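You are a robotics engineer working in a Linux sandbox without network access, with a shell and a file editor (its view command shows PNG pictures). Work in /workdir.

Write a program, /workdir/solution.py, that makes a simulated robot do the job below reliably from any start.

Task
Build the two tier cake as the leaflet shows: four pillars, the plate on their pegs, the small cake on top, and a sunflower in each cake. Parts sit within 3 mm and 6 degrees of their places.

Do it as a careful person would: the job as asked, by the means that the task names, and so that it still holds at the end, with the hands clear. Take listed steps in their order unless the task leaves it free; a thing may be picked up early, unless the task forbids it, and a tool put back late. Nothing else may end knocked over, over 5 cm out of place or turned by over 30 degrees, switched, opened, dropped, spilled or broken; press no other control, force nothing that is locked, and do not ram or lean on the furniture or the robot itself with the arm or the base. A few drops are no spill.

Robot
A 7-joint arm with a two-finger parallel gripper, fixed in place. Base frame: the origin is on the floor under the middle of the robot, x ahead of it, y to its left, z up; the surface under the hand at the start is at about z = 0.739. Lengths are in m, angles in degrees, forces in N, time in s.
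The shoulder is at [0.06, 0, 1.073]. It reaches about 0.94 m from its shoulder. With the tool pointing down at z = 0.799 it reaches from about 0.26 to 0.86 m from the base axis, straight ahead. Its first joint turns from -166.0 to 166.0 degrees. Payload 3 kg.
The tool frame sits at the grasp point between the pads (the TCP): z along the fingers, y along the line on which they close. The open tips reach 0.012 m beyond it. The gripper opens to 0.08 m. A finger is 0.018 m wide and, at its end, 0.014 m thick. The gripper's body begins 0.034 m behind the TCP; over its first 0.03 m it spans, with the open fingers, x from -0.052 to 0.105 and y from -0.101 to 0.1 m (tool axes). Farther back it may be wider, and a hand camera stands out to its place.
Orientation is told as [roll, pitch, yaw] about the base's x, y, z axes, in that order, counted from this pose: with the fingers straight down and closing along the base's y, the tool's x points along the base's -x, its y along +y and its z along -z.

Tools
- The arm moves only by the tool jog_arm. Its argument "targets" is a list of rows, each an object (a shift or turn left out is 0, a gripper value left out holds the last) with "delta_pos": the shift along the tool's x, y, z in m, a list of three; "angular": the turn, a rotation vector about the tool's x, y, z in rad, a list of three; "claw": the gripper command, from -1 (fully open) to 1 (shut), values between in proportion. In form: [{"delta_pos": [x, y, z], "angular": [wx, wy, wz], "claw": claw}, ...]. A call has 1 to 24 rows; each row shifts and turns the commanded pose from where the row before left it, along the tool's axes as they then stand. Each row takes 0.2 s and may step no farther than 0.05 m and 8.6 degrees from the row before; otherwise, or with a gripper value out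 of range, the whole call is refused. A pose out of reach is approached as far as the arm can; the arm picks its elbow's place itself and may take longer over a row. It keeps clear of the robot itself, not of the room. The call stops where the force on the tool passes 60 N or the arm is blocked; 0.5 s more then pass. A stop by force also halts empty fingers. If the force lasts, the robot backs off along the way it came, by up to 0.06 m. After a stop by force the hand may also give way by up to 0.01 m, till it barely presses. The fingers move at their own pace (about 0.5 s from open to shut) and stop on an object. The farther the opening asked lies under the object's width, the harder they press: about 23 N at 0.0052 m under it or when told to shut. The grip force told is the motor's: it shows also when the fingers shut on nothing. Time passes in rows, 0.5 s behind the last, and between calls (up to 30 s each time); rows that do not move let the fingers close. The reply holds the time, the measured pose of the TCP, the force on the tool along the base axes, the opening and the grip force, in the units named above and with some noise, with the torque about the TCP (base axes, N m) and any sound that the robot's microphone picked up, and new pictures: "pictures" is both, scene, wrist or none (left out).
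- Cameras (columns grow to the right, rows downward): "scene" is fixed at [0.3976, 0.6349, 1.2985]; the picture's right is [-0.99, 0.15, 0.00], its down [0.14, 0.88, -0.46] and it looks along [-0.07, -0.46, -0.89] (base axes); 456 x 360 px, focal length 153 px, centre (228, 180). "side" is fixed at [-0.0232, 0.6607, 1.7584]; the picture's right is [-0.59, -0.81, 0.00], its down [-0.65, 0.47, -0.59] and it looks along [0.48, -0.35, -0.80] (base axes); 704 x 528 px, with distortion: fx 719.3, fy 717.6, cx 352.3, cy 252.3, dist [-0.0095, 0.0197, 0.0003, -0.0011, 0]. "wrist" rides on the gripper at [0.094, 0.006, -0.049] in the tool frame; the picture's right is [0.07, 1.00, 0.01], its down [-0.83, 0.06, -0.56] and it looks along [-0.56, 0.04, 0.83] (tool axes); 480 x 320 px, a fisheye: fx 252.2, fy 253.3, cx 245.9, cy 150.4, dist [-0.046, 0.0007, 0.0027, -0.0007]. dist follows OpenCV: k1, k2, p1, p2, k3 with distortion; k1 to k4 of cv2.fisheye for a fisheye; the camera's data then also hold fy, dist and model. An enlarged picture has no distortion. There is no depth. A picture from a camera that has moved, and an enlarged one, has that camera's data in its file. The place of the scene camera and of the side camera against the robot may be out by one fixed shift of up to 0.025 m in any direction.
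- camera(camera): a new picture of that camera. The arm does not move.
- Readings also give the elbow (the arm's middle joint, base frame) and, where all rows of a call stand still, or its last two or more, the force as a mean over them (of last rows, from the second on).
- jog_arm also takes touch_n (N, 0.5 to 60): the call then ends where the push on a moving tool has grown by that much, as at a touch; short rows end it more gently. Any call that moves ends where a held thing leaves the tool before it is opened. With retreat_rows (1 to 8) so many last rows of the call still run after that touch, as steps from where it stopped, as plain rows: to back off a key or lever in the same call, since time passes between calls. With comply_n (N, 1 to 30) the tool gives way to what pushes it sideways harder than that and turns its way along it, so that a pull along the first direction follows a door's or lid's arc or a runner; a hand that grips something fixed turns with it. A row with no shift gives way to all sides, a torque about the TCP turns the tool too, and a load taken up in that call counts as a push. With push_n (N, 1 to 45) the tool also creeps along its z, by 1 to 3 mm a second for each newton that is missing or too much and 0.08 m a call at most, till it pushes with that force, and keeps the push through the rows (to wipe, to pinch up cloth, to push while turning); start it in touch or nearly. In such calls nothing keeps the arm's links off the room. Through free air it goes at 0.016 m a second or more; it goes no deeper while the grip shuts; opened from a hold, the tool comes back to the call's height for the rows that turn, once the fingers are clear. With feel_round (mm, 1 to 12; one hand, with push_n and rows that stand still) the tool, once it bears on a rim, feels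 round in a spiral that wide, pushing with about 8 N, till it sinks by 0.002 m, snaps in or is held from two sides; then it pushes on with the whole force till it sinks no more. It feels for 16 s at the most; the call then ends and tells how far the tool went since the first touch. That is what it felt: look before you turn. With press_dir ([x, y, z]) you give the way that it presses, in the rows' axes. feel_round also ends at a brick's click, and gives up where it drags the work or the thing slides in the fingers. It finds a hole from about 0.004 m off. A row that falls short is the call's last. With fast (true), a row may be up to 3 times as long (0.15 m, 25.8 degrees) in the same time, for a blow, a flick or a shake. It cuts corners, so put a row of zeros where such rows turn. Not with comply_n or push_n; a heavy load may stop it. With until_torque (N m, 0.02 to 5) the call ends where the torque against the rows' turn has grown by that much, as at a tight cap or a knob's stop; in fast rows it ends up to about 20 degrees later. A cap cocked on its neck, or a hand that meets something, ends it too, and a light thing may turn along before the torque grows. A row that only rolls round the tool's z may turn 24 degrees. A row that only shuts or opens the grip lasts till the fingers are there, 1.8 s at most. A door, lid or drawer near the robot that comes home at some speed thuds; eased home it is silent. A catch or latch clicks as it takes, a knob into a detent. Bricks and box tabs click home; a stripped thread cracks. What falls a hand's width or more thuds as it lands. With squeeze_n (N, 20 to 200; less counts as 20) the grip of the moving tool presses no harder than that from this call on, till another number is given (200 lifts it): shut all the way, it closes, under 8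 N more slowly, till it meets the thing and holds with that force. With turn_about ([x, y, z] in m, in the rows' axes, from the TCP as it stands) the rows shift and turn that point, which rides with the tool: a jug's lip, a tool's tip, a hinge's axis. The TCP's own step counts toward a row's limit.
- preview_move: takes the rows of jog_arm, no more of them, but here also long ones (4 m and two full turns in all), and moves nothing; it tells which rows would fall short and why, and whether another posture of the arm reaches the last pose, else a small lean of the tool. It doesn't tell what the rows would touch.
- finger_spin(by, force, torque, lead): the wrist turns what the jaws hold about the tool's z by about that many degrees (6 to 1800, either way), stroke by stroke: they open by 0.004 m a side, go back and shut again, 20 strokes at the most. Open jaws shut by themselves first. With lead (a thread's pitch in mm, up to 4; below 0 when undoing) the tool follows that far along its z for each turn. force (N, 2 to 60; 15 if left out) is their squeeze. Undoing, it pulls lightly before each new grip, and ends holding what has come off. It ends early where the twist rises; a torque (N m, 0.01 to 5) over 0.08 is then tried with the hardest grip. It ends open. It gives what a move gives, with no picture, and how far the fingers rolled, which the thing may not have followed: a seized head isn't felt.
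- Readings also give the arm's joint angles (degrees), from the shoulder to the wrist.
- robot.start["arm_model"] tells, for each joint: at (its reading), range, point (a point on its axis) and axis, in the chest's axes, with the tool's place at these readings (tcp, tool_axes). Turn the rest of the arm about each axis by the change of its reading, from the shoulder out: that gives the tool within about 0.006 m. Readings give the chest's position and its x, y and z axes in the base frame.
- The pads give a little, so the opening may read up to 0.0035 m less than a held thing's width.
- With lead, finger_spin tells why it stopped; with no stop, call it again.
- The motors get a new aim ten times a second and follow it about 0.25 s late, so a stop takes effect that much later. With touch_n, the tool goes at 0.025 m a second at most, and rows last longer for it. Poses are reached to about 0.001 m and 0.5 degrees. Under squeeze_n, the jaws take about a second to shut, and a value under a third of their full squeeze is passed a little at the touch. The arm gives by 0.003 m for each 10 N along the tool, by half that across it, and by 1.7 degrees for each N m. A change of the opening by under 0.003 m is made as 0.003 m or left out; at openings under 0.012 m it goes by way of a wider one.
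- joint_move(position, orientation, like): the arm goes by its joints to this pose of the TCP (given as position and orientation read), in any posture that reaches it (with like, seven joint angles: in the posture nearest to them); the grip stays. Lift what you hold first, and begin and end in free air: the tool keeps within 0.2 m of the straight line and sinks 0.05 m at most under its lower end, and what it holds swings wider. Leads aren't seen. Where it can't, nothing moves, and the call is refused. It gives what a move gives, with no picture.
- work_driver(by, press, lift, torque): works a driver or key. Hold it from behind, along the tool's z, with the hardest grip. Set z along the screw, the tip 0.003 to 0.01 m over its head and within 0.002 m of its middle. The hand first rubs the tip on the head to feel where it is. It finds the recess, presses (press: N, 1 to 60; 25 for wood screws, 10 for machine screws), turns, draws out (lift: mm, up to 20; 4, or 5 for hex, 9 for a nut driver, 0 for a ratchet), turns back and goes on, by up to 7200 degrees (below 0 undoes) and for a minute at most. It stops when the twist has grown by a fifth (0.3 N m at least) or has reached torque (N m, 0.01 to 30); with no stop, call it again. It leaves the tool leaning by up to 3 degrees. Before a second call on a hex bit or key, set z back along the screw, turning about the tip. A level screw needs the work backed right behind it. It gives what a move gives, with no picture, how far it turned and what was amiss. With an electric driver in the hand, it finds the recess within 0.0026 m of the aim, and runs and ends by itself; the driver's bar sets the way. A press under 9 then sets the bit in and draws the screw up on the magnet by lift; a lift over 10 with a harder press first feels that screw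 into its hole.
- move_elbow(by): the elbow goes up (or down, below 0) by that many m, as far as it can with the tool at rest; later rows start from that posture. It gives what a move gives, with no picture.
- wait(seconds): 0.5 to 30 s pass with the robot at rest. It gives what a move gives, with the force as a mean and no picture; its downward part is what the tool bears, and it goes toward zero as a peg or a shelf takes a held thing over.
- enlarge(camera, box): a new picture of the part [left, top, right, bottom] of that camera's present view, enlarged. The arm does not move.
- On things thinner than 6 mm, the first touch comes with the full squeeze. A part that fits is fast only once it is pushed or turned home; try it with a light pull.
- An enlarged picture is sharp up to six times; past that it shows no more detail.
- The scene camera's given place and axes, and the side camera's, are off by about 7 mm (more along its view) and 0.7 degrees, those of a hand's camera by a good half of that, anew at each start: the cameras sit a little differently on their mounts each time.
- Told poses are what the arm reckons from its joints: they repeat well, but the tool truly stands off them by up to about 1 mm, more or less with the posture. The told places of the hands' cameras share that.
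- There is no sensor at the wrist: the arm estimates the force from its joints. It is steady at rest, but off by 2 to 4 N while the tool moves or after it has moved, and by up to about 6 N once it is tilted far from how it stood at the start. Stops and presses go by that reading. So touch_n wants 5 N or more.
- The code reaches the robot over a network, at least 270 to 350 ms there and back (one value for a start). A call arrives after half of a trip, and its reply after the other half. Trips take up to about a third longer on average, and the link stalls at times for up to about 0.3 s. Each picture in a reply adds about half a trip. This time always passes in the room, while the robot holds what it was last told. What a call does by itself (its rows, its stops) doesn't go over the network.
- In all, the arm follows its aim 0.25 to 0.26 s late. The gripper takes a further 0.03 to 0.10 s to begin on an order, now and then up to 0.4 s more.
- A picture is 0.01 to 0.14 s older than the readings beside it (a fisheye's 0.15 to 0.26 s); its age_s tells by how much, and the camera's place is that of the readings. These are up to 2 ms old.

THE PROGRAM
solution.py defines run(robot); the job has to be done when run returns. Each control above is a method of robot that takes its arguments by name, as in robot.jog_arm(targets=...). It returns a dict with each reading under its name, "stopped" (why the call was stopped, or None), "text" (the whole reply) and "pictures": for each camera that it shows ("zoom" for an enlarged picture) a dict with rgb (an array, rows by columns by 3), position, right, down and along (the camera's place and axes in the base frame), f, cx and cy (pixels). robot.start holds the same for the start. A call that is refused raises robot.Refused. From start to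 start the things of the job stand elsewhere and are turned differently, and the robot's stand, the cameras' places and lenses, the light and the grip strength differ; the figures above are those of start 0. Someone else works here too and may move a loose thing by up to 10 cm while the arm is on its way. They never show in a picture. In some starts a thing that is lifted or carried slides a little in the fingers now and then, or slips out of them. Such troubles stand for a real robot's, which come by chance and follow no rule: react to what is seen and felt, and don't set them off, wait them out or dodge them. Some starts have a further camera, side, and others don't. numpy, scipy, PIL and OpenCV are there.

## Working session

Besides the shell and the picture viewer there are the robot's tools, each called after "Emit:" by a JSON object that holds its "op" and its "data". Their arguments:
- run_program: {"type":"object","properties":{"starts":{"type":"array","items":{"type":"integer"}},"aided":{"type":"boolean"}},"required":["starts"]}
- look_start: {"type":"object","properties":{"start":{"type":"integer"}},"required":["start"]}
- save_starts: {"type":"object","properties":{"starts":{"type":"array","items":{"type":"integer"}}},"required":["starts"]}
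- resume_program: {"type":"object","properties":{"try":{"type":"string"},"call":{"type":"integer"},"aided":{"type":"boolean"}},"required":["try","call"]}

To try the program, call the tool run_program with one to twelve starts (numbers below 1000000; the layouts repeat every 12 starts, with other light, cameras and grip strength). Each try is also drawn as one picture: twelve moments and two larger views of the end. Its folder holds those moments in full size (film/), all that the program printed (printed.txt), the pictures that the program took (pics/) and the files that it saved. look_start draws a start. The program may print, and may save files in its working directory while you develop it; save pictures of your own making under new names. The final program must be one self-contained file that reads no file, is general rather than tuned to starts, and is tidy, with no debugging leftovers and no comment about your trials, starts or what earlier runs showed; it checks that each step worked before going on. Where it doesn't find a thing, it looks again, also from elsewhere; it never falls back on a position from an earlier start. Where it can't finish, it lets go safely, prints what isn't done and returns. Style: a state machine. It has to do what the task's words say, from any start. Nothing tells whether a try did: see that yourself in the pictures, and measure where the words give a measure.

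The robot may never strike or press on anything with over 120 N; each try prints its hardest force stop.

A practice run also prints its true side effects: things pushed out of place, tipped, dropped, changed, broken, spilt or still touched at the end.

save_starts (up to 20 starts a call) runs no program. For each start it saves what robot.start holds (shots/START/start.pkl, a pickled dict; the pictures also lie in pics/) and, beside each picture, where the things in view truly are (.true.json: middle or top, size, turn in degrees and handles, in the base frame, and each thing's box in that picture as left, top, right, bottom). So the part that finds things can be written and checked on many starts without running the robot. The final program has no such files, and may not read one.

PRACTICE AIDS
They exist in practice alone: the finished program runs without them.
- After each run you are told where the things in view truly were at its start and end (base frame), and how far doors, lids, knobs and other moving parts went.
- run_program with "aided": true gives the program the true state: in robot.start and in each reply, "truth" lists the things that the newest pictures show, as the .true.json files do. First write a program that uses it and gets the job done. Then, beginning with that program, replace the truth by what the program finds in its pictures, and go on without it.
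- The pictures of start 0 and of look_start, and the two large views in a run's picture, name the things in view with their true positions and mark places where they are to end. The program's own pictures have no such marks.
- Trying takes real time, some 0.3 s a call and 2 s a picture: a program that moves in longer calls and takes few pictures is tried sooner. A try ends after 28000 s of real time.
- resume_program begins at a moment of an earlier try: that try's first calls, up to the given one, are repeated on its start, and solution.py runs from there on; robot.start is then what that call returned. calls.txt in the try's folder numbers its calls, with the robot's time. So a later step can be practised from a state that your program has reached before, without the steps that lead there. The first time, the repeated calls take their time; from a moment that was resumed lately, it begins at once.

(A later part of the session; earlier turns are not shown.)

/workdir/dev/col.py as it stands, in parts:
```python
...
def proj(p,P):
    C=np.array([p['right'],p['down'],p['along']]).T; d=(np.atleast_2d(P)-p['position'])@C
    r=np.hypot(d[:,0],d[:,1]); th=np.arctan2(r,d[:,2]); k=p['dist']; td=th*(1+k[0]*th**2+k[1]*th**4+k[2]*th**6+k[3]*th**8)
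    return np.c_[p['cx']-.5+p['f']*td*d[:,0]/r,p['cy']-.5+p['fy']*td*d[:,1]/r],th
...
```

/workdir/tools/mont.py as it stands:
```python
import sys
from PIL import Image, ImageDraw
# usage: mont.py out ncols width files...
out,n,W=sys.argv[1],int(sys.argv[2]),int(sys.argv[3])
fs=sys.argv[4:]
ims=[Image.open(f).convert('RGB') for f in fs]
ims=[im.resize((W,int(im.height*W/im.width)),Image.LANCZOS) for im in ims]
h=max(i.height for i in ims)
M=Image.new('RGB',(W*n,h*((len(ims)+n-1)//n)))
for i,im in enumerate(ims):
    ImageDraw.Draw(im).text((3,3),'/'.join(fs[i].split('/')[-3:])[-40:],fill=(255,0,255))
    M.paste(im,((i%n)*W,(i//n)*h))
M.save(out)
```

View /tmp/a.png

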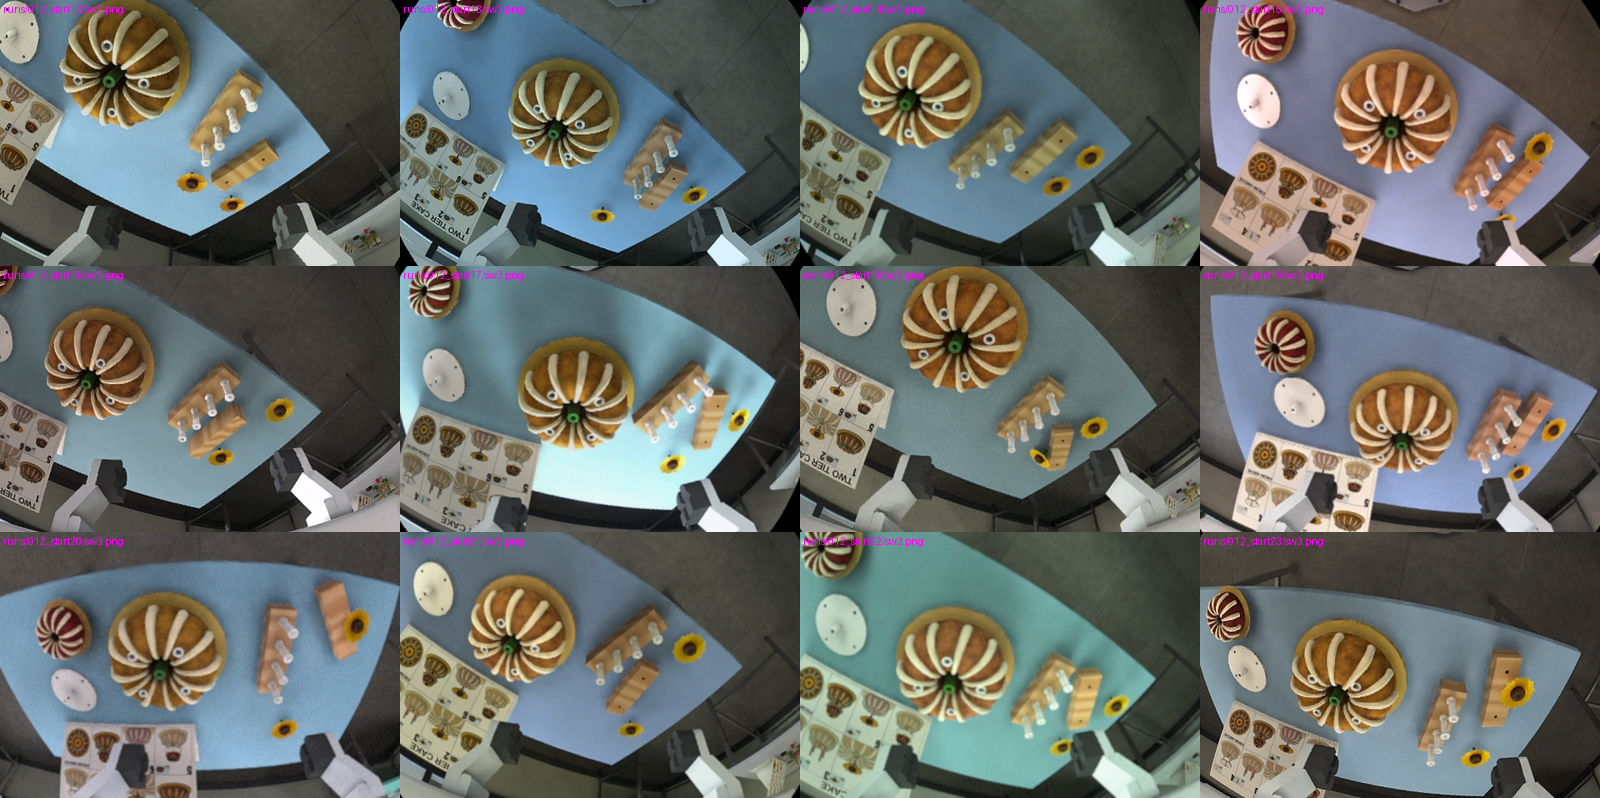

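```bash
cd /workdir && ls runs/009_start0/*.png runs/010_start0/*.png runs/011_start0/*.png | xargs -n1 basename | tr '\n' ' '; grep -n "preview" dev/e*.py | head -3; grep -h -i -m3 "short" runs/00[24]*/printed.txt | cut -c1-400; python tools/mont.py /tmp/a.png 4 380 runs/005_start0/{fl0,fls0,pl0,post0,sm0,pils0,cake0}.png runs/007_start0/cal1.png runs/009_start0/{fl,p0,sm}.png runs/010_start0/up0.png
```

```text
end.png film.png fl.png fl_left.png p0.png p0_left.png p1.png p1_left.png p2.png p2_left.png p3.png p3_left.png pl.png pl_left.png sm.png sm_left.png film.png up0.png up1.png up2.png up3.png up4.png up5.png film.png 
```

View /tmp/a.png

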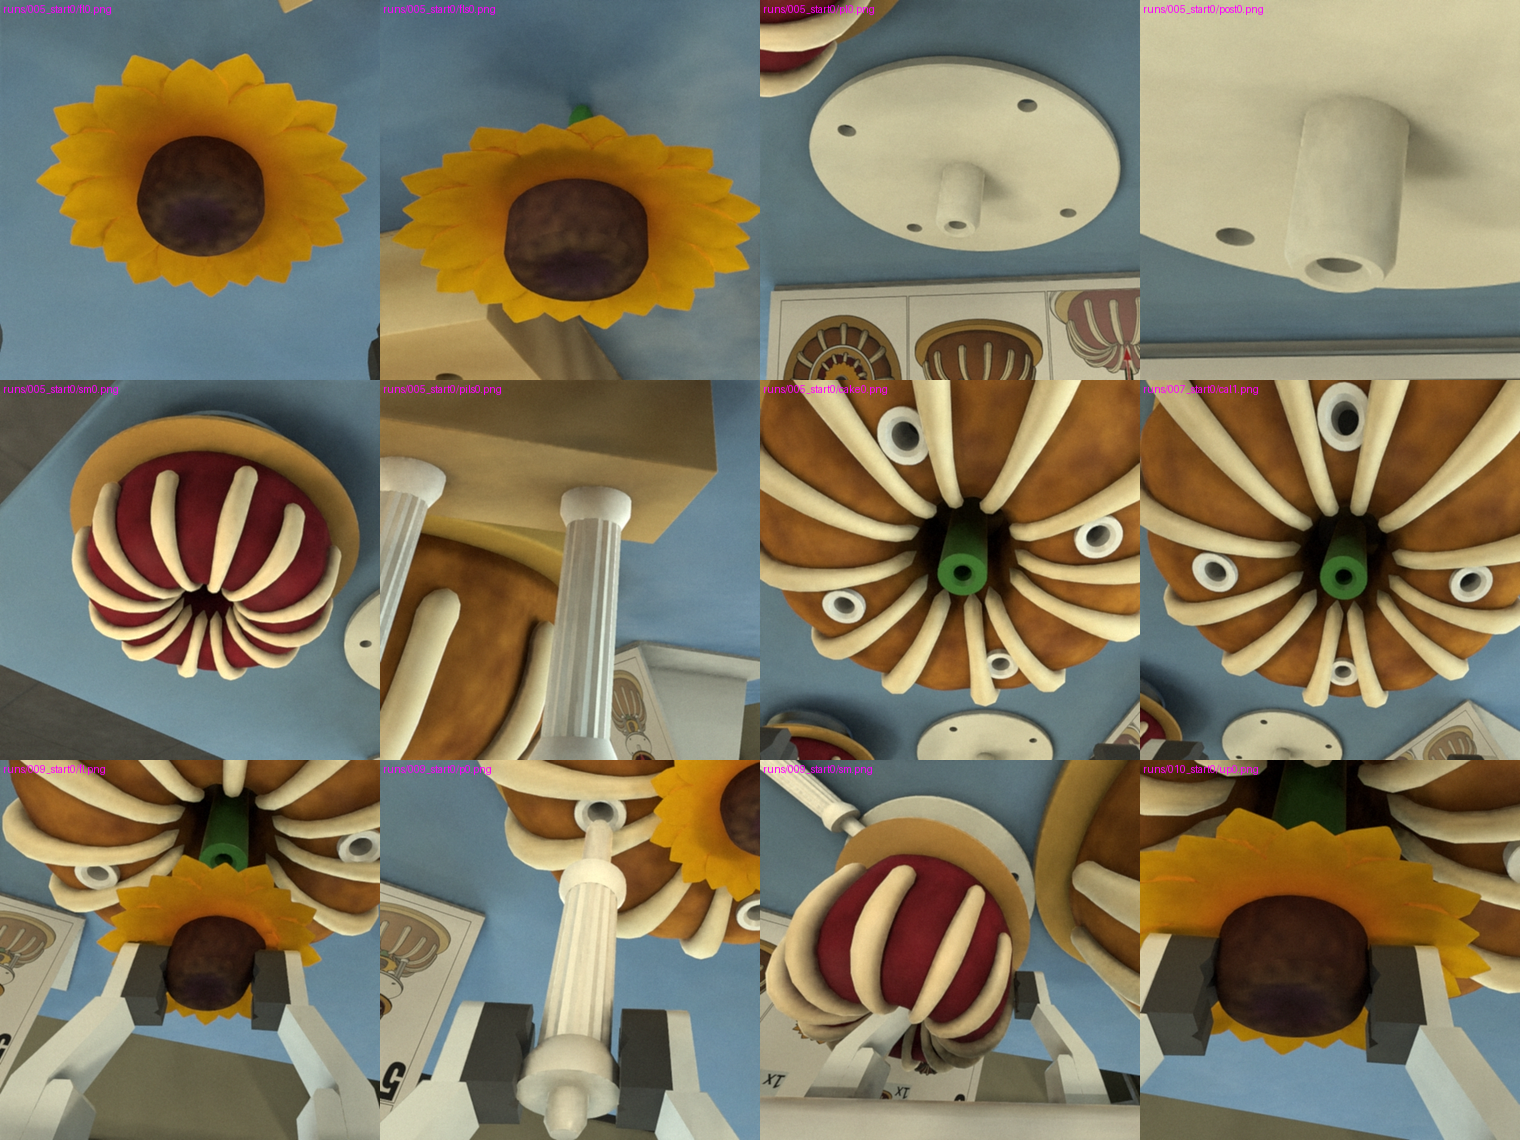

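```bash
cd /workdir && ls runs/002_start8 runs/004_start0 runs/005_start0 runs/006_start0 | tr '\n' ' '; ls runs/002_start8/pics | head -20 | tr '\n' ' '; grep -n leaf dev/e*.py | cut -c1-200
```

```text
runs/002_start8: calls.txt film film.png pics printed.txt solution.py z_cake.png z_fl.png z_fl2.png z_l1.png z_l2.png z_l3.png z_l4.png z_leaf.png z_pil.png z_plate.png z_small.png  runs/004_start0: c0.pkl c0.png c1.pkl c1.png c2.pkl c2.png calls.txt cz0.pkl cz0.png cz1.pkl cz1.png cz2.pkl cz2.png czz.pkl czz.png film film.png fl.pkl fl.png flz.pkl flz.png hi.pkl hi.png hi_z.pkl hi_z.png pics pil.pkl pil.png pilz.pkl pilz.png pl.pkl pl.png plz.pkl plz.png printed.txt shut.pkl shut.png shutz.pkl shutz.png sm.pkl sm.png smz.pkl smz.png solution.py  runs/005_start0: cake0.pkl cake0.png cake1.pkl cake1.png cake2.pkl cake2.png cake3.pkl cake3.png calls.txt film film.png fl0.pkl fl0.png fl1.pkl fl1.png fl2.pkl fl2.png fls0.pkl fls0.png pics pil0.pkl pil0.png pil1.pkl pil1.png pil2.pkl pil2.png pils0.pkl pils0.png pl0.pkl pl0.png pl1.pkl pl1.png pl2.pkl pl2.png post0.pkl post0.png printed.txt sm0.pkl sm0.png sm1.pkl sm1.png sm2.pkl sm2.png sms0.pkl sms0.png smtop0.pkl smtop0.png sock0.pkl sock0.png sock1.pkl sock1.png sock2.pkl sock2.png sock3.pkl sock3.png solution.py tube0.pkl tube0.png tube1.pkl tube1.png tube2.pkl tube2.png tube3.pkl tube3.png  runs/006_start0: after.pkl after.png afters.pkl afters.png calls.txt film film.png in.pkl in.png ins.pkl ins.png pics printed.txt solution.py up.pkl up.png ups.pkl ups.png 000_scene.json 000_scene.png 000_side.json 000_side.png 000_wrist.json 000_wrist.png 001_zoom.json 001_zoom.png 002_zoom.json 002_zoom.png 003_zoom.json 003_zoom.png 004_zoom.json 004_zoom.png 005_zoom.json 005_zoom.png 006_zoom.json 006_zoom.png 007_zoom.json 007_zoom.png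 
```

```bash
cd /workdir && python tools/mont.py /tmp/a.png 3 520 runs/002_start8/{z_leaf,z_l3,z_l4}.png
```

```text
(no output)
```

View /tmp/a.png

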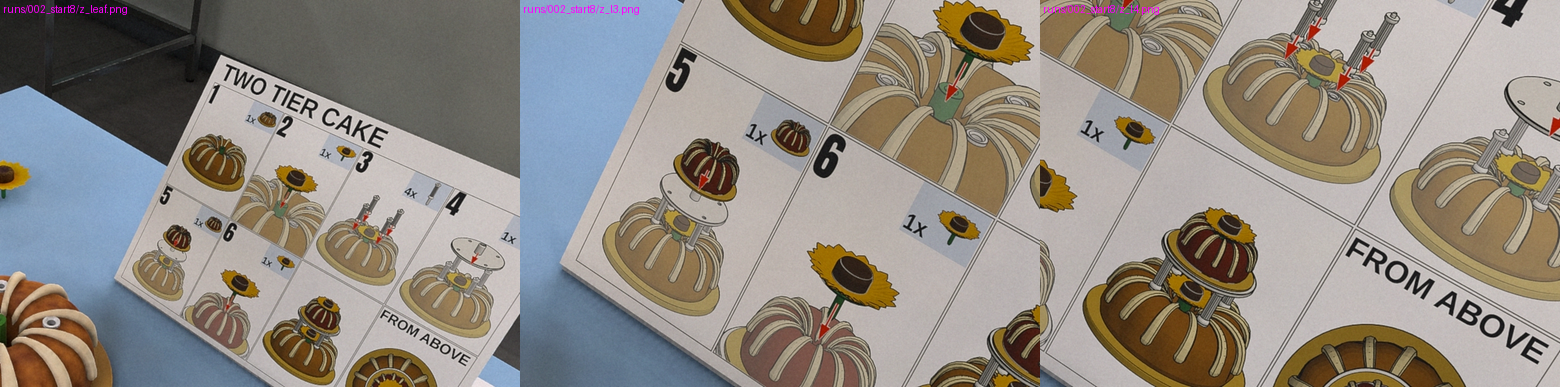

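```bash
mkdir -p /workdir/src && cd /workdir && cat > src/01_base.py <<'E'
"""Builds the two tier cake: sunflower, four pillars, plate, small cake, sunflower.

Everything is measured with the wrist camera. A sweep over the table finds the things roughly by
their colours; their outlines, fitted in enlarged pictures, then give their poses on the table, in
the hand and on the cake. The state machine at the end of the file (class Job) takes each part
through FIND, PICK, CARRY, INSERT, RELEASE and VERIFY, and goes back wherever a check fails.
"""
from dataclasses import dataclass, replace

import cv2
import numpy as np
from scipy import ndimage
from scipy.spatial.transform import Rotation

# ------------------------------------------------------------------------------------- geometry

MM = 0.001
DEG = np.pi / 180
X, Y, UP = np.eye(3)
FINGERS_DOWN = np.diag([-1.0, 1.0, -1.0])
SHOULDER = np.array([0.06, 0.0, 1.073])


class Trouble(Exception):
    """A step did not go as it should."""


def rotation(vector):
    return Rotation.from_rotvec(vector).as_matrix()


def rotation_vector(matrix):
    return Rotation.from_matrix(matrix).as_rotvec()


def yaw(angle):
    c, s = np.cos(angle), np.sin(angle)
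    return np.array([[c, -s, 0.0], [s, c, 0.0], [0.0, 0.0, 1.0]])


def norm(vectors):
    return np.linalg.norm(vectors, axis=-1)


def unit(vectors):
    return vectors / (norm(vectors)[..., None] + 1e-12)


def swing(a, b):
    """The shortest turn from direction a to direction b, as a rotation vector."""
    normal = np.cross(a, b)
    return unit(normal) * np.arctan2(norm(normal), a @ b)


def wrap(angle, period=2 * np.pi):
    return (angle + period / 2) % period - period / 2


def bearing(point):
    return np.arctan2(point[1], point[0] - SHOULDER[0])


def reach(point):
    return norm((point - SHOULDER)[:2])


def polar(angle, radius, z):
    return np.array([SHOULDER[0] + radius * np.cos(angle), radius * np.sin(angle), z])


def circle(count, start=0.0):
    angles = start + np.arange(count) * 2 * np.pi / count
    return np.stack([np.cos(angles), np.sin(angles), np.zeros(count)], axis=1)


def lattice(low, high, step=np.inf):
    """Points that fill a box; its corners alone when no step is given."""
    axes = [np.linspace(a, b, 2 + int(abs(b - a) / step)) for a, b in zip(low, high)]
    return np.stack(np.meshgrid(*axes), axis=-1).reshape(-1, 3)


class Pose:
    """A place p and the axes R of a frame."""

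    def __init__(self, p=(0, 0, 0), R=None):
        self.p = np.array(p, float)
        self.R = np.eye(3) if R is None else R

    def __matmul__(self, other):
        return Pose(self.outward(other.p), self.R @ other.R)

    def inverse(self):
        return Pose(-self.p @ self.R, self.R.T)

    def outward(self, points):
        return points @ self.R.T + self.p

    def inward(self, points):
        return (points - self.p) @ self.R

    def shifted(self, by):
        return Pose(self.p + by, self.R)

    @property
    def axis(self):
        return self.R[:, 2]

    @property
    def tilt(self):
        return np.arccos(np.clip(self.R[2, 2], -1, 1))

    @property
    def heading(self):
        return np.arctan2(self.R[1, 0] - self.R[0, 1], self.R[0, 0] + self.R[1, 1])


E
cat > src/02_shapes.py <<'E'
# --------------------------------------------------------------------------------------- shapes
# Sizes are those of the nominal kit, in mm; the scale of the kit at hand is measured.

TINTS = {
    "white": lambda r, g, b: 2 * np.minimum(r, b) - np.maximum(r, b),
    "dark": lambda r, g, b: -(r + g) / 2,
    "green": lambda r, g, b: 1.5 * g - r,
    "yellow": lambda r, g, b: 1.5 * g - b,
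    "warm": lambda r, g, b: r - b,
    "red": lambda r, g, b: r - 1.5 * g,
}


@dataclass(frozen=True, eq=False)
class Turned:
    """A solid of revolution that has more of a tint than what lies behind it."""
    profile: tuple               # (radius, height) from the foot up; a single pair is a disc
    tint: str
    shown: tuple = (-999, 999)   # the heights between which its outline counts
    rough: float = 0.0           # how far the true outline strays from the smooth one
    at: Pose = Pose()            # its pose within the thing, in nominal metres

    def corners(self):
        first, last = self.profile[0][1], self.profile[-1][1]
        return np.array([(0, first), *self.profile, (0, last + 1e-3)]).T * MM

    def hull(self):
        return self.at.outward(np.vstack([(r + self.rough) * circle(24) + z * UP
                                          for r, z in self.profile]) * MM)

    def outline(self, eye):
        """Points of the silhouette seen from the eye, and their outward normals."""
        eye = self.at.inward(eye)
        r, z = self.corners()
        lengths = np.hypot(np.diff(r), np.diff(z))
        out, up = np.diff(z) / lengths, -np.diff(r) / lengths
        pieces = []
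        for k in range(1, len(r) - 1):
            ring = circle(int(24 + r[k] / (0.4 * MM)))
            points = r[k] * ring + z[k] * UP
            below, above = out[k - 1] * ring + up[k - 1] * UP, out[k] * ring + up[k] * UP
            rim = ((eye - points) * below).sum(1) * ((eye - points) * above).sum(1) < 0
            across = ring if len(self.profile) == 1 else below + above
            pieces.append((points[rim], np.cross(UP, ring)[rim], across[rim]))
        for k in np.flatnonzero(out > 0.01):
            graze = (r[k] - up[k] * (eye[2] - z[k]) / out[k]) / (norm(eye[:2]) + 1e-9)
            for side in (-1, 1) if abs(graze) < 1 else ():
                way = yaw(np.arctan2(eye[1], eye[0]) + side * np.arccos(graze)) @ X
                a, b = r[k] * way + z[k] * UP, r[k + 1] * way + z[k + 1] * UP
                points = np.linspace(a, b, 3 + int(lengths[k] / (1.5 * MM)))[1:-1]
                pieces.append(np.broadcast_arrays(points, b - a, out[k] * way + up[k] * UP))
        points, along, across = (np.vstack(column) for column in zip(*pieces))
        normals = unit(np.cross(points - eye, along))
        normals *= np.sign((normals * across).sum(1))[:, None]
        depths = np.linspace(-1, 1, 60)[:, None, None] * np.hypot(r.max(), np.ptp(z))
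        rays = points + 0.5 * MM * normals + depths * unit(points - eye)
        covered = (norm(rays[..., :2]) < np.interp(rays[..., 2], z, r, 0, 0)).any(0)
        keep = ~covered & (points[:, 2] > self.shown[0] * MM) & (points[:, 2] < self.shown[1] * MM)
        return self.at.outward(points[keep]), normals[keep] @ self.at.R.T


def placed(shape, pose):
    return tuple(replace(solid, at=pose @ solid.at) for solid in shape)


PEG_CIRCLE = 63 * MM * circle(4)


def four(shape):
    return sum((placed(shape, Pose(point)) for point in PEG_CIRCLE), ())


TUBE = (Turned(((11.5, -14), (11.5, 0)), "green", shown=(-13, 1)),)
SOCKET = (Turned(((10, -3), (10, 0)), "white", shown=(-0.5, 1)), Turned(((5.5, -2),), "dark"))
LARGE_CAKE = TUBE + four(SOCKET)
FLOWER_SHAPE = (Turned(((17, 36.5), (17, 48.5), (12, 50), (2, 51.3)), "dark"),
                Turned(((38.5, 38),), "yellow", rough=4))
PILLAR_SHAPE = (Turned(((3, 0), (5, 2), (5, 32), (10, 32), (10, 35.5), (7.6, 40.5), (7.6, 84),
                        (10, 87.5), (10, 91.5), (3.7, 91.5), (3.7, 96), (2.5, 97.5)), "white"),)
PLATE_RIM = (Turned(((78, 0), (78, 5.5)), "white"),)
PLATE_SHAPE = PLATE_RIM + four((Turned(((4, 5.5),), "dark"),)) + (Turned(((4.3, 35.5),), "dark"),)
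SMALL_CAKE_SHAPE = (Turned(((72.5, 0), (72.5, 2.5), (61, 2.5), (63, 25), (55, 45), (36, 56)), "warm",
                           shown=(-1, 2.6)),
                    Turned(((57.5, 2.5), (59, 12), (57.5, 22), (54.7, 32), (48.5, 40)), "red",
                           shown=(0, 14), rough=1))


E
cat > src/03_sight.py <<'E'
# ---------------------------------------------------------------------------------- outline fits

class View:
    """A picture of the wrist camera, with the pose from which it was taken."""

    def __init__(self, picture, mount, bracket):
        axes = np.array([picture["right"], picture["down"], picture["along"]], float).T
        self.told = Pose(picture["position"], Rotation.from_matrix(axes).as_matrix())
        self.pose = self.told @ mount
        self.tool = self.told @ bracket.inverse()
        self.lens = Lens(picture)
        self.rgb = np.asarray(picture["rgb"], np.float32)
        self.free = np.zeros(self.rgb.shape[:2], np.uint8)
        self.free[3:-3, 3:-3] = 1
        self.cache = {}

    def pixels(self, points):
        return self.lens.pixels(self.pose.inward(points))

    def screen(self, hull):
        """Leaves out what a convex body hides."""
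        ahead = hull[unit(self.pose.inward(hull))[:, 2] > 0.1]
        if len(ahead) > 2:
            cv2.fillConvexPoly(self.free, cv2.convexHull(self.pixels(ahead).astype(np.int32)), 0)

    def at(self, image, pixels):
        rows, columns = self.free.shape
        whole = np.rint(pixels).astype(int)
        return image[whole[..., 1].clip(0, rows - 1), whole[..., 0].clip(0, columns - 1)]

    def tint(self, name):
        if name not in self.cache:
            smooth = cv2.GaussianBlur(self.rgb, (0, 0), 0.8)
            self.cache[name] = TINTS[name](*np.moveaxis(np.log(smooth + 40), 2, 0))
        return self.cache[name]

    def slopes(self, name, blur):
        """The height of the tint's steps along the columns and the rows."""
        if (name, blur) not in self.cache:
            down, right = np.gradient(cv2.GaussianBlur(self.tint(name), (0, 0), blur))
            self.cache[name, blur] = np.dstack([right, down]) * (2.5 * blur * self.free[..., None])
        return self.cache[name, blur]


class Lens:
    def __init__(self, picture):
        self.focal = np.array([picture["f"], picture.get("fy") or picture["f"]], float)
        self.centre = np.array([picture["cx"], picture["cy"]]) - 0.5
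        self.fisheye = picture["dist"] if picture.get("model") == "fisheye" else None
        self.size = np.array(np.shape(picture["rgb"])[1::-1])

    def pixels(self, points):
        if self.fisheye is None:
            return self.centre + self.focal * points[..., :2] / np.maximum(points[..., 2:], 1e-3)
        angle = np.minimum(np.arctan2(norm(points[..., :2]), points[..., 2]), 1.4)
        bent = angle * np.polyval([*self.fisheye[::-1], 1], angle ** 2)
        return self.centre + self.focal * unit(points[..., :2]) * bent[..., None]


class Trace:
    """The outline of one solid as it should show in one view."""
    CONTRAST = 0.12

    def __init__(self, solid, pose, scale, view):
        points, normals = solid.outline(pose.inward(view.pose.p) / scale)
        self.solid, self.view = solid, view
        self.points, self.normals = pose.outward(points * scale), normals @ pose.R.T
        self.pixels = view.pixels(self.points)
        self.per_mm = view.pixels(self.points + MM * self.normals) - self.pixels

    def votes(self, shifts, blur):
        """How much of the outline meets an edge, for each shift in the picture."""
        blur = max(1, round(blur * (1 + self.solid.rough / 2)))
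        slopes = self.view.at(self.view.slopes(self.solid.tint, blur), self.pixels[::2] + shifts[:, None])
        normals = unit(self.per_mm[::2])
        across = -(slopes * normals).sum(2)
        along = slopes[..., 0] * normals[:, 1] - slopes[..., 1] * normals[:, 0]
        return np.tanh(np.maximum(across - abs(along), 0) / (3 * self.CONTRAST)).sum(1)

    def find_edges(self, shift, window):
        """Notes how far outside each visible point the edge lies (mm), and how sure it is."""
        seen = self.view.at(self.view.free, self.pixels + shift) > 0
        self.points, self.normals = self.points[seen], self.normals[seen]
        self.pixels, self.per_mm = self.pixels[seen], self.per_mm[seen]
        self.misses = self.sure = np.zeros(0)
        if not seen.any():
            return self
        step = 0.5 / norm(self.per_mm).mean()
        half = int((window + self.solid.rough) / step) + 2
        offsets = np.arange(-half - 8, half + 9) * step
        probes = (self.pixels + shift)[:, None] + self.per_mm[:, None] * offsets[:, None]
        tints = ndimage.map_coordinates(self.view.tint(self.solid.tint),
                                        [probes[..., 1], probes[..., 0]], order=1, mode="nearest")
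        fall = -10 * ndimage.gaussian_filter1d(tints, 2.5, order=1)[:, 7:-7]
        rows, peak = np.arange(len(fall)), fall[:, 1:-1].argmax(1) + 1
        before, top, after = fall[rows, peak - 1], fall[rows, peak], fall[rows, peak + 1]
        between = np.clip(0.5 * (after - before) / (2 * top - before - after + 1e-9), -1, 1)
        self.misses = (peak - 1 - half + between) * step + self.per_mm @ shift / norm(self.per_mm) ** 2
        self.sure = np.clip(top / self.CONTRAST - 0.3, 0, 1) * (top >= np.maximum(before, after))
        return self

    def jacobian(self, frame):
        """How far (mm) the points move outward as the thing shifts (mm) and turns (degrees)."""
        normals = self.normals @ frame.R
        return np.hstack([normals, np.cross(frame.inward(self.points), normals) * DEG / MM])


def nudged(pose, frame, step):
    """The pose after a shift (mm) and turn (degrees) in the given frame."""
    return frame @ Pose(step[:3] * MM, rotation(step[3:6] * DEG)) @ frame.inverse() @ pose


def best_shift(shape, pose, scale, view, within):
    """The shift in the picture, up to so many mm, at which the outline fits best, and its score."""
    per_mm = view.lens.focal[0] * MM / max(view.pose.inward(pose.p)[2], 0.05)
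    step = max(0.8, within / 14)
    offsets = np.arange(-(within // step), within // step + 1) * step * per_mm
    shifts = np.stack(np.meshgrid(offsets, offsets), axis=-1).reshape(-1, 2)
    traces = [Trace(solid, pose, scale, view) for solid in shape]
    votes = sum(trace.votes(shifts, 0.7 * step * per_mm) for trace in traces)
    return shifts[votes.argmax()], 2 * votes.max() / sum(len(trace.points) + 1 for trace in traces)


def robust_step(traces, jacobian, drift, spread, window):
    """One least squares step that ignores stray edges; each kind of outline may show a bit fat."""
    profiles = list(dict.fromkeys(trace.solid.profile for trace in traces))
    kinds = np.concatenate([np.full(len(t.misses), profiles.index(t.solid.profile)) for t in traces])
    rough = np.concatenate([np.full(len(t.misses), t.solid.rough) for t in traces])
    misses = np.concatenate([trace.misses for trace in traces])
    weights = np.concatenate([trace.sure for trace in traces]) / (0.4 + 0.4 * rough) ** 2
    rows = np.hstack([jacobian, np.eye(len(profiles))[kinds]])
    stiffness = np.r_[spread, np.full(len(profiles), 0.15)] ** -2.0
    pull = stiffness * np.r_[drift, np.zeros(len(profiles))]
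    trust = 1.0
    for softness in (2, 1, 0.5, 0.3, 0.2, 0.2, 0.2, 0.2):
        weighted = rows.T * (weights * trust)
        step = np.linalg.solve(weighted @ rows + np.diag(stiffness), weighted @ misses - pull)
        trust = 1 / (1 + ((misses - rows @ step) / (softness * window + rough)) ** 2)
    return step[:len(drift)]


@dataclass
class Fit:
    pose: Pose
    quality: float   # the share of the visible outline that lies on an edge
    traces: list


def agreement(traces):
    hits = sum((t.sure * (abs(t.misses) < 0.6 + t.solid.rough)).sum() for t in traces)
    return hits / (sum(len(trace.misses) for trace in traces) + 5)


def fit(shape, scale, guesses, views, spread, within, frame=None):
    """Fits a shape to the views, starting from the most promising of the guessed poses.

    spread: how far the pose may lie off the guess (mm and degrees), in the axes of frame.
    within: how far (mm) to search for the outline in each view.
    """
    starts = [(guess, [best_shift(shape, guess, scale, view, within) for view in views])
              for guess in guesses]
    starts.sort(key=lambda start: -sum(score for _, score in start[1]))
    fits = []
    for pose, found in starts[:3]:
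        shifts, drift = [shift for shift, _ in found], np.zeros(6)
        pivot = frame or Pose(pose.p)
        for window in (2.5, 2.0, 1.5, 1.0, 0.8):
            traces = [Trace(solid, pose, scale, view).find_edges(shift, window)
                      for view, shift in zip(views, shifts) for solid in shape]
            jacobian = np.vstack([trace.jacobian(pivot) for trace in traces])
            step = robust_step(traces, jacobian, drift, spread, window)
            pose, drift, shifts = nudged(pose, pivot, step), drift + step, np.zeros((len(views), 2))
        traces = [Trace(solid, pose, scale, view).find_edges(np.zeros(2), 2.0)
                  for view in views for solid in shape]
        fits.append(Fit(pose, agreement(traces), traces))
    return max(fits, key=lambda one: one.quality)


def calibrate(views, cake, scale, mount):
    """Finds the large cake's pose, the kit's scale and the camera's error on its bracket together."""
    shifts = [best_shift(LARGE_CAKE, cake, scale, view, 10)[0] for view in views]
    spread = [50, 50, 15, 0.1, 0.1, 20, 3, 3, 7, 0.5, 0.5, 0.5, 4]
    for window in (3.0, 2.5, 2.0, 1.5, 1.0, 0.8, 0.8):
        traces = [Trace(solid, cake, scale, view).find_edges(shift, window)
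                  for view, shift in zip(views, shifts) for solid in LARGE_CAKE]
        pivot = Pose(cake.p)
        jacobian = np.vstack([np.c_[t.jacobian(pivot), -t.jacobian(t.view.pose),
                                    ((t.points - cake.p) * t.normals).sum(1) / MM / 100] for t in traces])
        drift = np.r_[0, 0, 0, swing(UP, cake.axis) / DEG,
                      mount.p / MM, rotation_vector(mount.R) / DEG, 100 * (scale - 1)]
        step = robust_step(traces, jacobian, drift, spread, window)
        cake, mount = nudged(cake, pivot, step), nudged(mount, mount, step[6:])
        scale, shifts = scale * (1 + step[12] / 100), np.zeros((len(views), 2))
        for view in views:
            view.pose = view.told @ mount
    traces = [Trace(solid, cake, scale, view).find_edges(np.zeros(2), 2.0)
              for view in views for solid in LARGE_CAKE]
    return Fit(cake, agreement(traces), traces), scale, mount


E
cat > dev/lib.py <<'E'
import glob, pickle, sys, time, os
for _f in sorted(glob.glob('/workdir/src/*.py')): exec(compile(open(_f).read(),_f,'exec'))
np.set_printoptions(precision=2,suppress=True,linewidth=200)
def load(f,mount=Pose()):
    p=pickle.load(open(f,'rb')); v=View(p,mount,Pose()); v.tool=Pose(p['tool_p'],p['tool_R']); v.truth=p.get('truth'); return v
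def draw(view,traces):
    im=view.rgb[...,::-1].astype(np.uint8).copy(); im[view.free==0]//=2
    for t in traces:
        if t.view is not view: continue
        for q,m,s in zip(t.pixels,t.misses,t.sure):
            cv2.circle(im,tuple(int(x) for x in np.round(q*16)),20,(255,0,255) if s>.5 and abs(m)<.6+t.solid.rough else (0,0,255) if s>.5 else (255,128,0),-1,cv2.LINE_AA,4)
    return im
def sheet(ims,n=4,w=400,out='/tmp/a.png'):
    ims=[cv2.resize(i,(w,int(w*i.shape[0]/i.shape[1])),interpolation=cv2.INTER_AREA) for i in ims]
    h=max(i.shape[0] for i in ims); ims=[np.pad(i,((0,h-i.shape[0]),(0,0),(0,0))) for i in ims]
    ims+=[0*ims[0]]*(-len(ims)%n)
    cv2.imwrite(out,np.vstack([np.hstack(ims[i:i+n]) for i in range(0,len(ims),n)]))
def report(F):
    d={}
    for t in F.traces: d.setdefault(t.solid.profile[0],[]).append(t)
    return f"q {F.quality:.2f} p {F.pose.p*1e3} tilt {swing(UP,F.pose.axis)[:2]/DEG} hd {F.pose.heading/DEG:.1f} "+' '.join(f"{k}:{agreement(v):.2f}/{np.median(np.concatenate([t.misses[t.sure>.5] for t in v]+[[0]])):.2f}" for k,v in d.items())
E
cat > dev/t1.py <<'E'
exec(open('dev/lib.py').read())
vs=[load(f'runs/007_start0/cal{k}.pkl') for k in range(8)]
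t=time.time()
F=fit(LARGE_CAKE,1.0,[Pose([.46,.195,.83],yaw(a*DEG)) for a in range(0,90,2)],vs[:1],[20,20,30,.1,.1,5],20); print(report(F),time.time()-t)
cake,S,mount=F.pose,1.0,Pose()
for n in range(2,9):
    F,S,mount=calibrate(vs[:n],cake,S,mount); cake=F.pose
    for v in vs: v.pose=v.told@mount
    print(n,report(F),round(S,4),mount.p*1e3,rotation_vector(mount.R)/DEG,round(time.time()-t,1))
ims=[draw(v,F.traces) for v in vs[:2]]
D='runs/005_start0/'
for shape,names,p in ((FLOWER_SHAPE,'fl0 fl1 fl2 fls0',(.585,.542,.739)),((replace(PILLAR_SHAPE[0],shown=(31.9,99)),),'pil0 pil1 pil2 pils0',(.462,.464,.745)),(PLATE_SHAPE,'pl0 pl1 pl2 post0',(.575,-.087,.739)),(SMALL_CAKE_SHAPE,'sm0 sm1 sm2 sms0',(.386,-.138,.768))):
    w=[load(D+n+'.pkl',mount) for n in names.split()]; t=time.time()
    F=fit(shape,S,[Pose(np.add(p,.004),yaw(a*DEG)) for a in (range(0,90,2) if shape is PLATE_SHAPE else [0])],w,[10,10,10,3,3,3],10); print(report(F),round(time.time()-t,1))
    ims+=[draw(v,F.traces) for v in (w[1],w[3])]
sheet(ims,5,320)
E
python dev/t1.py
```

```text
q 0.27 p [453.88 204.21 841.22] tilt [-0. -0.] hd 38.9 (11.5, -14):0.25/-0.03 (10, -3):0.18/0.57 (5.5, -2):0.32/-0.13 0.4739227294921875
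2 q 0.88 p [453.76 201.73 841.  ] tilt [-0.02 -0.03] hd 39.2 (11.5, -14):0.95/0.18 (10, -3):0.83/0.14 (5.5, -2):0.86/-0.54 1.0328 [-0.87  2.2   7.97] [ 0.37 -0.11 -0.09] 0.6
3 q 0.87 p [453.88 201.79 838.26] tilt [-0.05 -0.05] hd 38.8 (11.5, -14):0.97/0.14 (10, -3):0.82/0.14 (5.5, -2):0.86/-0.52 1.0333 [-0.43  0.66 10.15] [ 0.33 -0.28  0.22] 0.8
4 q 0.85 p [453.82 201.54 838.  ] tilt [ 0.02 -0.  ] hd 38.6 (11.5, -14):0.97/0.15 (10, -3):0.83/0.14 (5.5, -2):0.80/-0.52 1.0324 [-0.68  1.   10.59] [ 0.47 -0.33  0.46] 1.0
5 q 0.82 p [453.82 201.5  838.09] tilt [-0.03  0.  ] hd 38.8 (11.5, -14):0.98/0.21 (10, -3):0.83/0.12 (5.5, -2):0.75/-0.52 1.035 [-0.7   1.12 10.04] [ 0.47 -0.28  0.28] 1.3
6 q 0.15 p [454.09 201.7  839.46] tilt [-0.04  0.01] hd 38.7 (11.5, -14):0.14/0.19 (10, -3):0.19/-0.35 (5.5, -2):0.12/-0.90 1.019 [-1.89  1.35 10.41] [ 0.08  0.05 -0.07] 1.6/workdir/src/03_sight.py:88: RuntimeWarning: divide by zero encountered in scalar divide
  step = 0.5 / norm(self.per_mm).mean()
/workdir/src/03_sight.py:90: RuntimeWarning: invalid value encountered in multiply
  offsets = np.arange(-half - 8, half + 9) * step
/workdir/src/03_sight.py:91: RuntimeWarning: invalid value encountered in multiply
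  probes = (self.pixels + shift)[:, None] + self.per_mm[:, None] * offsets[:, None]
/workdir/src/03_sight.py:98: RuntimeWarning: invalid value encountered in divide
  self.misses = (peak - 1 - half + between) * step + self.per_mm @ shift / norm(self.per_mm) ** 2
Traceback (most recent call last):
  File "/workdir/dev/t1.py", line 7, in <module>
    F,S,mount=calibrate(vs[:n],cake,S,mount); cake=F.pose
              ~~~~~~~~~^^^^^^^^^^^^^^^^^^^^^
  File "/workdir/src/03_sight.py", line 190, in calibrate
    mount.p / MM, rotation_vector(mount.R) / DEG, 100 * (scale - 1)]
                  ~~~~~~~~~~~~~~~^^^^^^^^^
  File "/workdir/src/01_base.py", line 33, in rotation_vector
    return Rotation.from_matrix(matrix).as_rotvec()
           ~~~~~~~~~~~~~~~~~~~~^^^^^^^^
  File "scipy/spatial/transform/_rotation.pyx", line 1143, in scipy.spatial.transform._rotation.Rotation.from_matrix
ValueError: Non-positive determinant (left-handed or null coordinate frame) in rotation matrix 0: [[ 0.  0. -0.]
 [-0. -0.  0.]
 [ 0.  0. -0.]].
```

View /tmp/a.png

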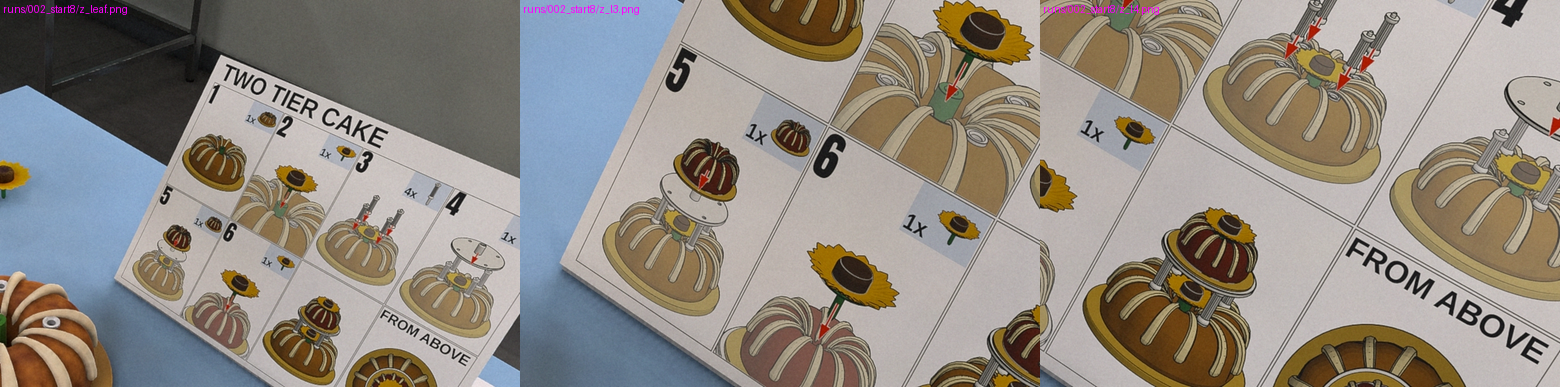

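```bash
cd /workdir && python - <<'E'
import re
s=open('src/03_sight.py').read()
s=s.replace("cake, mount = nudged(cake, pivot, step), nudged(mount, mount, step[6:])","cake, mount = nudged(cake, pivot, step), mount @ nudged(Pose(), Pose(), step[6:])")
open('src/03_sight.py','w').write(s)
E
cat >> dev/lib.py <<'E'
def tune(F,S):
    d={}
    for t in F.traces: d.setdefault(t.solid.profile,[]).append(t)
    for prof,ts in d.items():
        A=[];b=[]
        pr=np.array(prof,float)
        for t in ts:
            fr=F.pose@Pose(t.solid.at.p*S,t.solid.at.R); k=t.sure>.6
            P=fr.inward(t.points[k])/S*1e3; N=t.normals[k]@fr.R; r=norm(P[:,:2]); nr=(N[:,:2]*P[:,:2]).sum(1)/r
            j=norm(np.c_[r,P[:,2]][:,None]-pr).argmin(1); a=np.zeros((len(r),len(pr),2)); a[np.arange(len(r)),j]=np.c_[nr,N[:,2]]
            A.append(a.reshape(len(r),2*len(pr))); b.append(t.misses[k]/S)
        A=np.vstack(A); b=np.concatenate(b); w=np.ones(len(b))
        for i in range(20):
            x=np.linalg.solve((A.T*w)@A+.3*np.eye(A.shape[1]),(A.T*w)@b); w=1/(1+((b-A@x)/(.2+ts[0].solid.rough))**2)
        print('   ',[(round(float(u),2),round(float(v),2),int(n)) for (u,v),n in zip(pr+x.reshape(-1,2),(A[:,::2]!=0).sum(0))],'mad %.2f'%np.median(abs(b-A@x)))
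E
sed -i 's/^ims=\[draw/tune(F,S); ims=[draw/; s/^    ims+=/    tune(F,S); ims+=/' dev/t1.py; python dev/t1.py
```

```text
q 0.27 p [453.88 204.21 841.22] tilt [-0. -0.] hd 38.9 (11.5, -14):0.25/-0.03 (10, -3):0.18/0.57 (5.5, -2):0.32/-0.13 0.5033235549926758
2 q 0.88 p [453.76 201.73 841.  ] tilt [-0.02 -0.03] hd 39.2 (11.5, -14):0.95/0.18 (10, -3):0.83/0.14 (5.5, -2):0.86/-0.54 1.0328 [-0.87  2.2   7.97] [ 0.37 -0.11 -0.09] 0.6
3 q 0.87 p [453.88 201.79 838.26] tilt [-0.05 -0.05] hd 38.8 (11.5, -14):0.97/0.14 (10, -3):0.82/0.14 (5.5, -2):0.86/-0.52 1.0333 [-0.43  0.66 10.15] [ 0.33 -0.28  0.22] 0.8
4 q 0.85 p [453.82 201.54 838.  ] tilt [ 0.02 -0.  ] hd 38.6 (11.5, -14):0.97/0.15 (10, -3):0.83/0.14 (5.5, -2):0.80/-0.52 1.0324 [-0.68  1.   10.59] [ 0.47 -0.33  0.46] 1.1
5 q 0.82 p [453.82 201.51 838.09] tilt [-0.04  0.  ] hd 38.8 (11.5, -14):0.98/0.21 (10, -3):0.83/0.14 (5.5, -2):0.75/-0.52 1.0351 [-0.7   1.12 10.04] [ 0.47 -0.28  0.28] 1.3
6 q 0.83 p [453.78 201.5  838.06] tilt [-0.09 -0.02] hd 38.8 (11.5, -14):0.98/0.21 (10, -3):0.83/0.11 (5.5, -2):0.76/-0.53 1.0366 [-0.73  1.1   9.71] [ 0.46 -0.26  0.24] 1.6
7 q 0.82 p [453.81 201.54 838.06] tilt [-0.09 -0.02] hd 38.8 (11.5, -14):0.99/0.22 (10, -3):0.83/0.12 (5.5, -2):0.75/-0.53 1.0364 [-0.71  1.12  9.76] [ 0.45 -0.26  0.23] 2.0
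8 q 0.80 p [453.81 201.51 838.07] tilt [-0.09 -0.03] hd 38.9 (11.5, -14):0.99/0.23 (10, -3):0.84/0.12 (5.5, -2):0.71/-0.53 1.0352 [-0.65  1.01  9.96] [ 0.43 -0.28  0.15] 2.4
    [(11.7, -14.0, 80), (11.8, -0.44, 320)] mad 0.08
    [(10.0, -3.0, 0), (10.15, -0.02, 827)] mad 0.10
    [(4.95, -1.97, 1183)] mad 0.08
q 0.78 p [585.15 542.9  739.82] tilt [ 1.37 -0.11] hd -0.0 (17, 36.5):0.77/-0.07 (38.5, 38):0.78/2.63 0.2
    [(17.09, 36.52, 152), (16.84, 47.89, 184), (12.0, 50.0, 0), (2.0, 51.3, 0)] mad 0.13
    [(40.75, 40.69, 448)] mad 1.08
q 0.92 p [462.33 463.56 745.57] tilt [ 0.01 -0.22] hd -0.0 (3, 0):0.92/0.15 0.1
    [(3.0, 0.0, 0), (5.0, 2.0, 0), (5.0, 32.0, 0), (10.22, 32.48, 78), (10.1, 35.72, 56), (7.72, 40.55, 114), (7.76, 84.01, 108), (10.17, 87.46, 47), (10.16, 91.18, 85), (3.7, 91.5, 0), (3.7, 96.0, 0), (3.15, 97.83, 27)] mad 0.12
q 0.75 p [575.4  -86.9  740.08] tilt [ 0.01 -0.07] hd 53.5 (78, 0):0.66/0.50 (4, 5.5):0.98/0.21 (4.3, 35.5):0.43/-0.49 1.8
    [(78.52, -0.11, 273), (78.59, 5.49, 449)] mad 0.13
    [(4.24, 5.65, 442)] mad 0.15
    [(3.86, 34.54, 135)] mad 0.20
q 0.90 p [ 386.31 -138.96  768.09] tilt [-0.01  0.03] hd 0.0 (72.5, 0):0.95/0.27 (57.5, 2.5):0.79/-0.46 0.2
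    [(72.78, -0.27, 216), (72.68, 2.68, 301), (61.0, 2.5, 0), (63.0, 25.0, 0), (55.0, 45.0, 0), (36.0, 56.0, 0)] mad 0.09
    [(57.26, 3.03, 172), (58.83, 11.94, 86), (57.5, 22.0, 0), (54.7, 32.0, 0), (48.5, 40.0, 0)] mad 0.31
```

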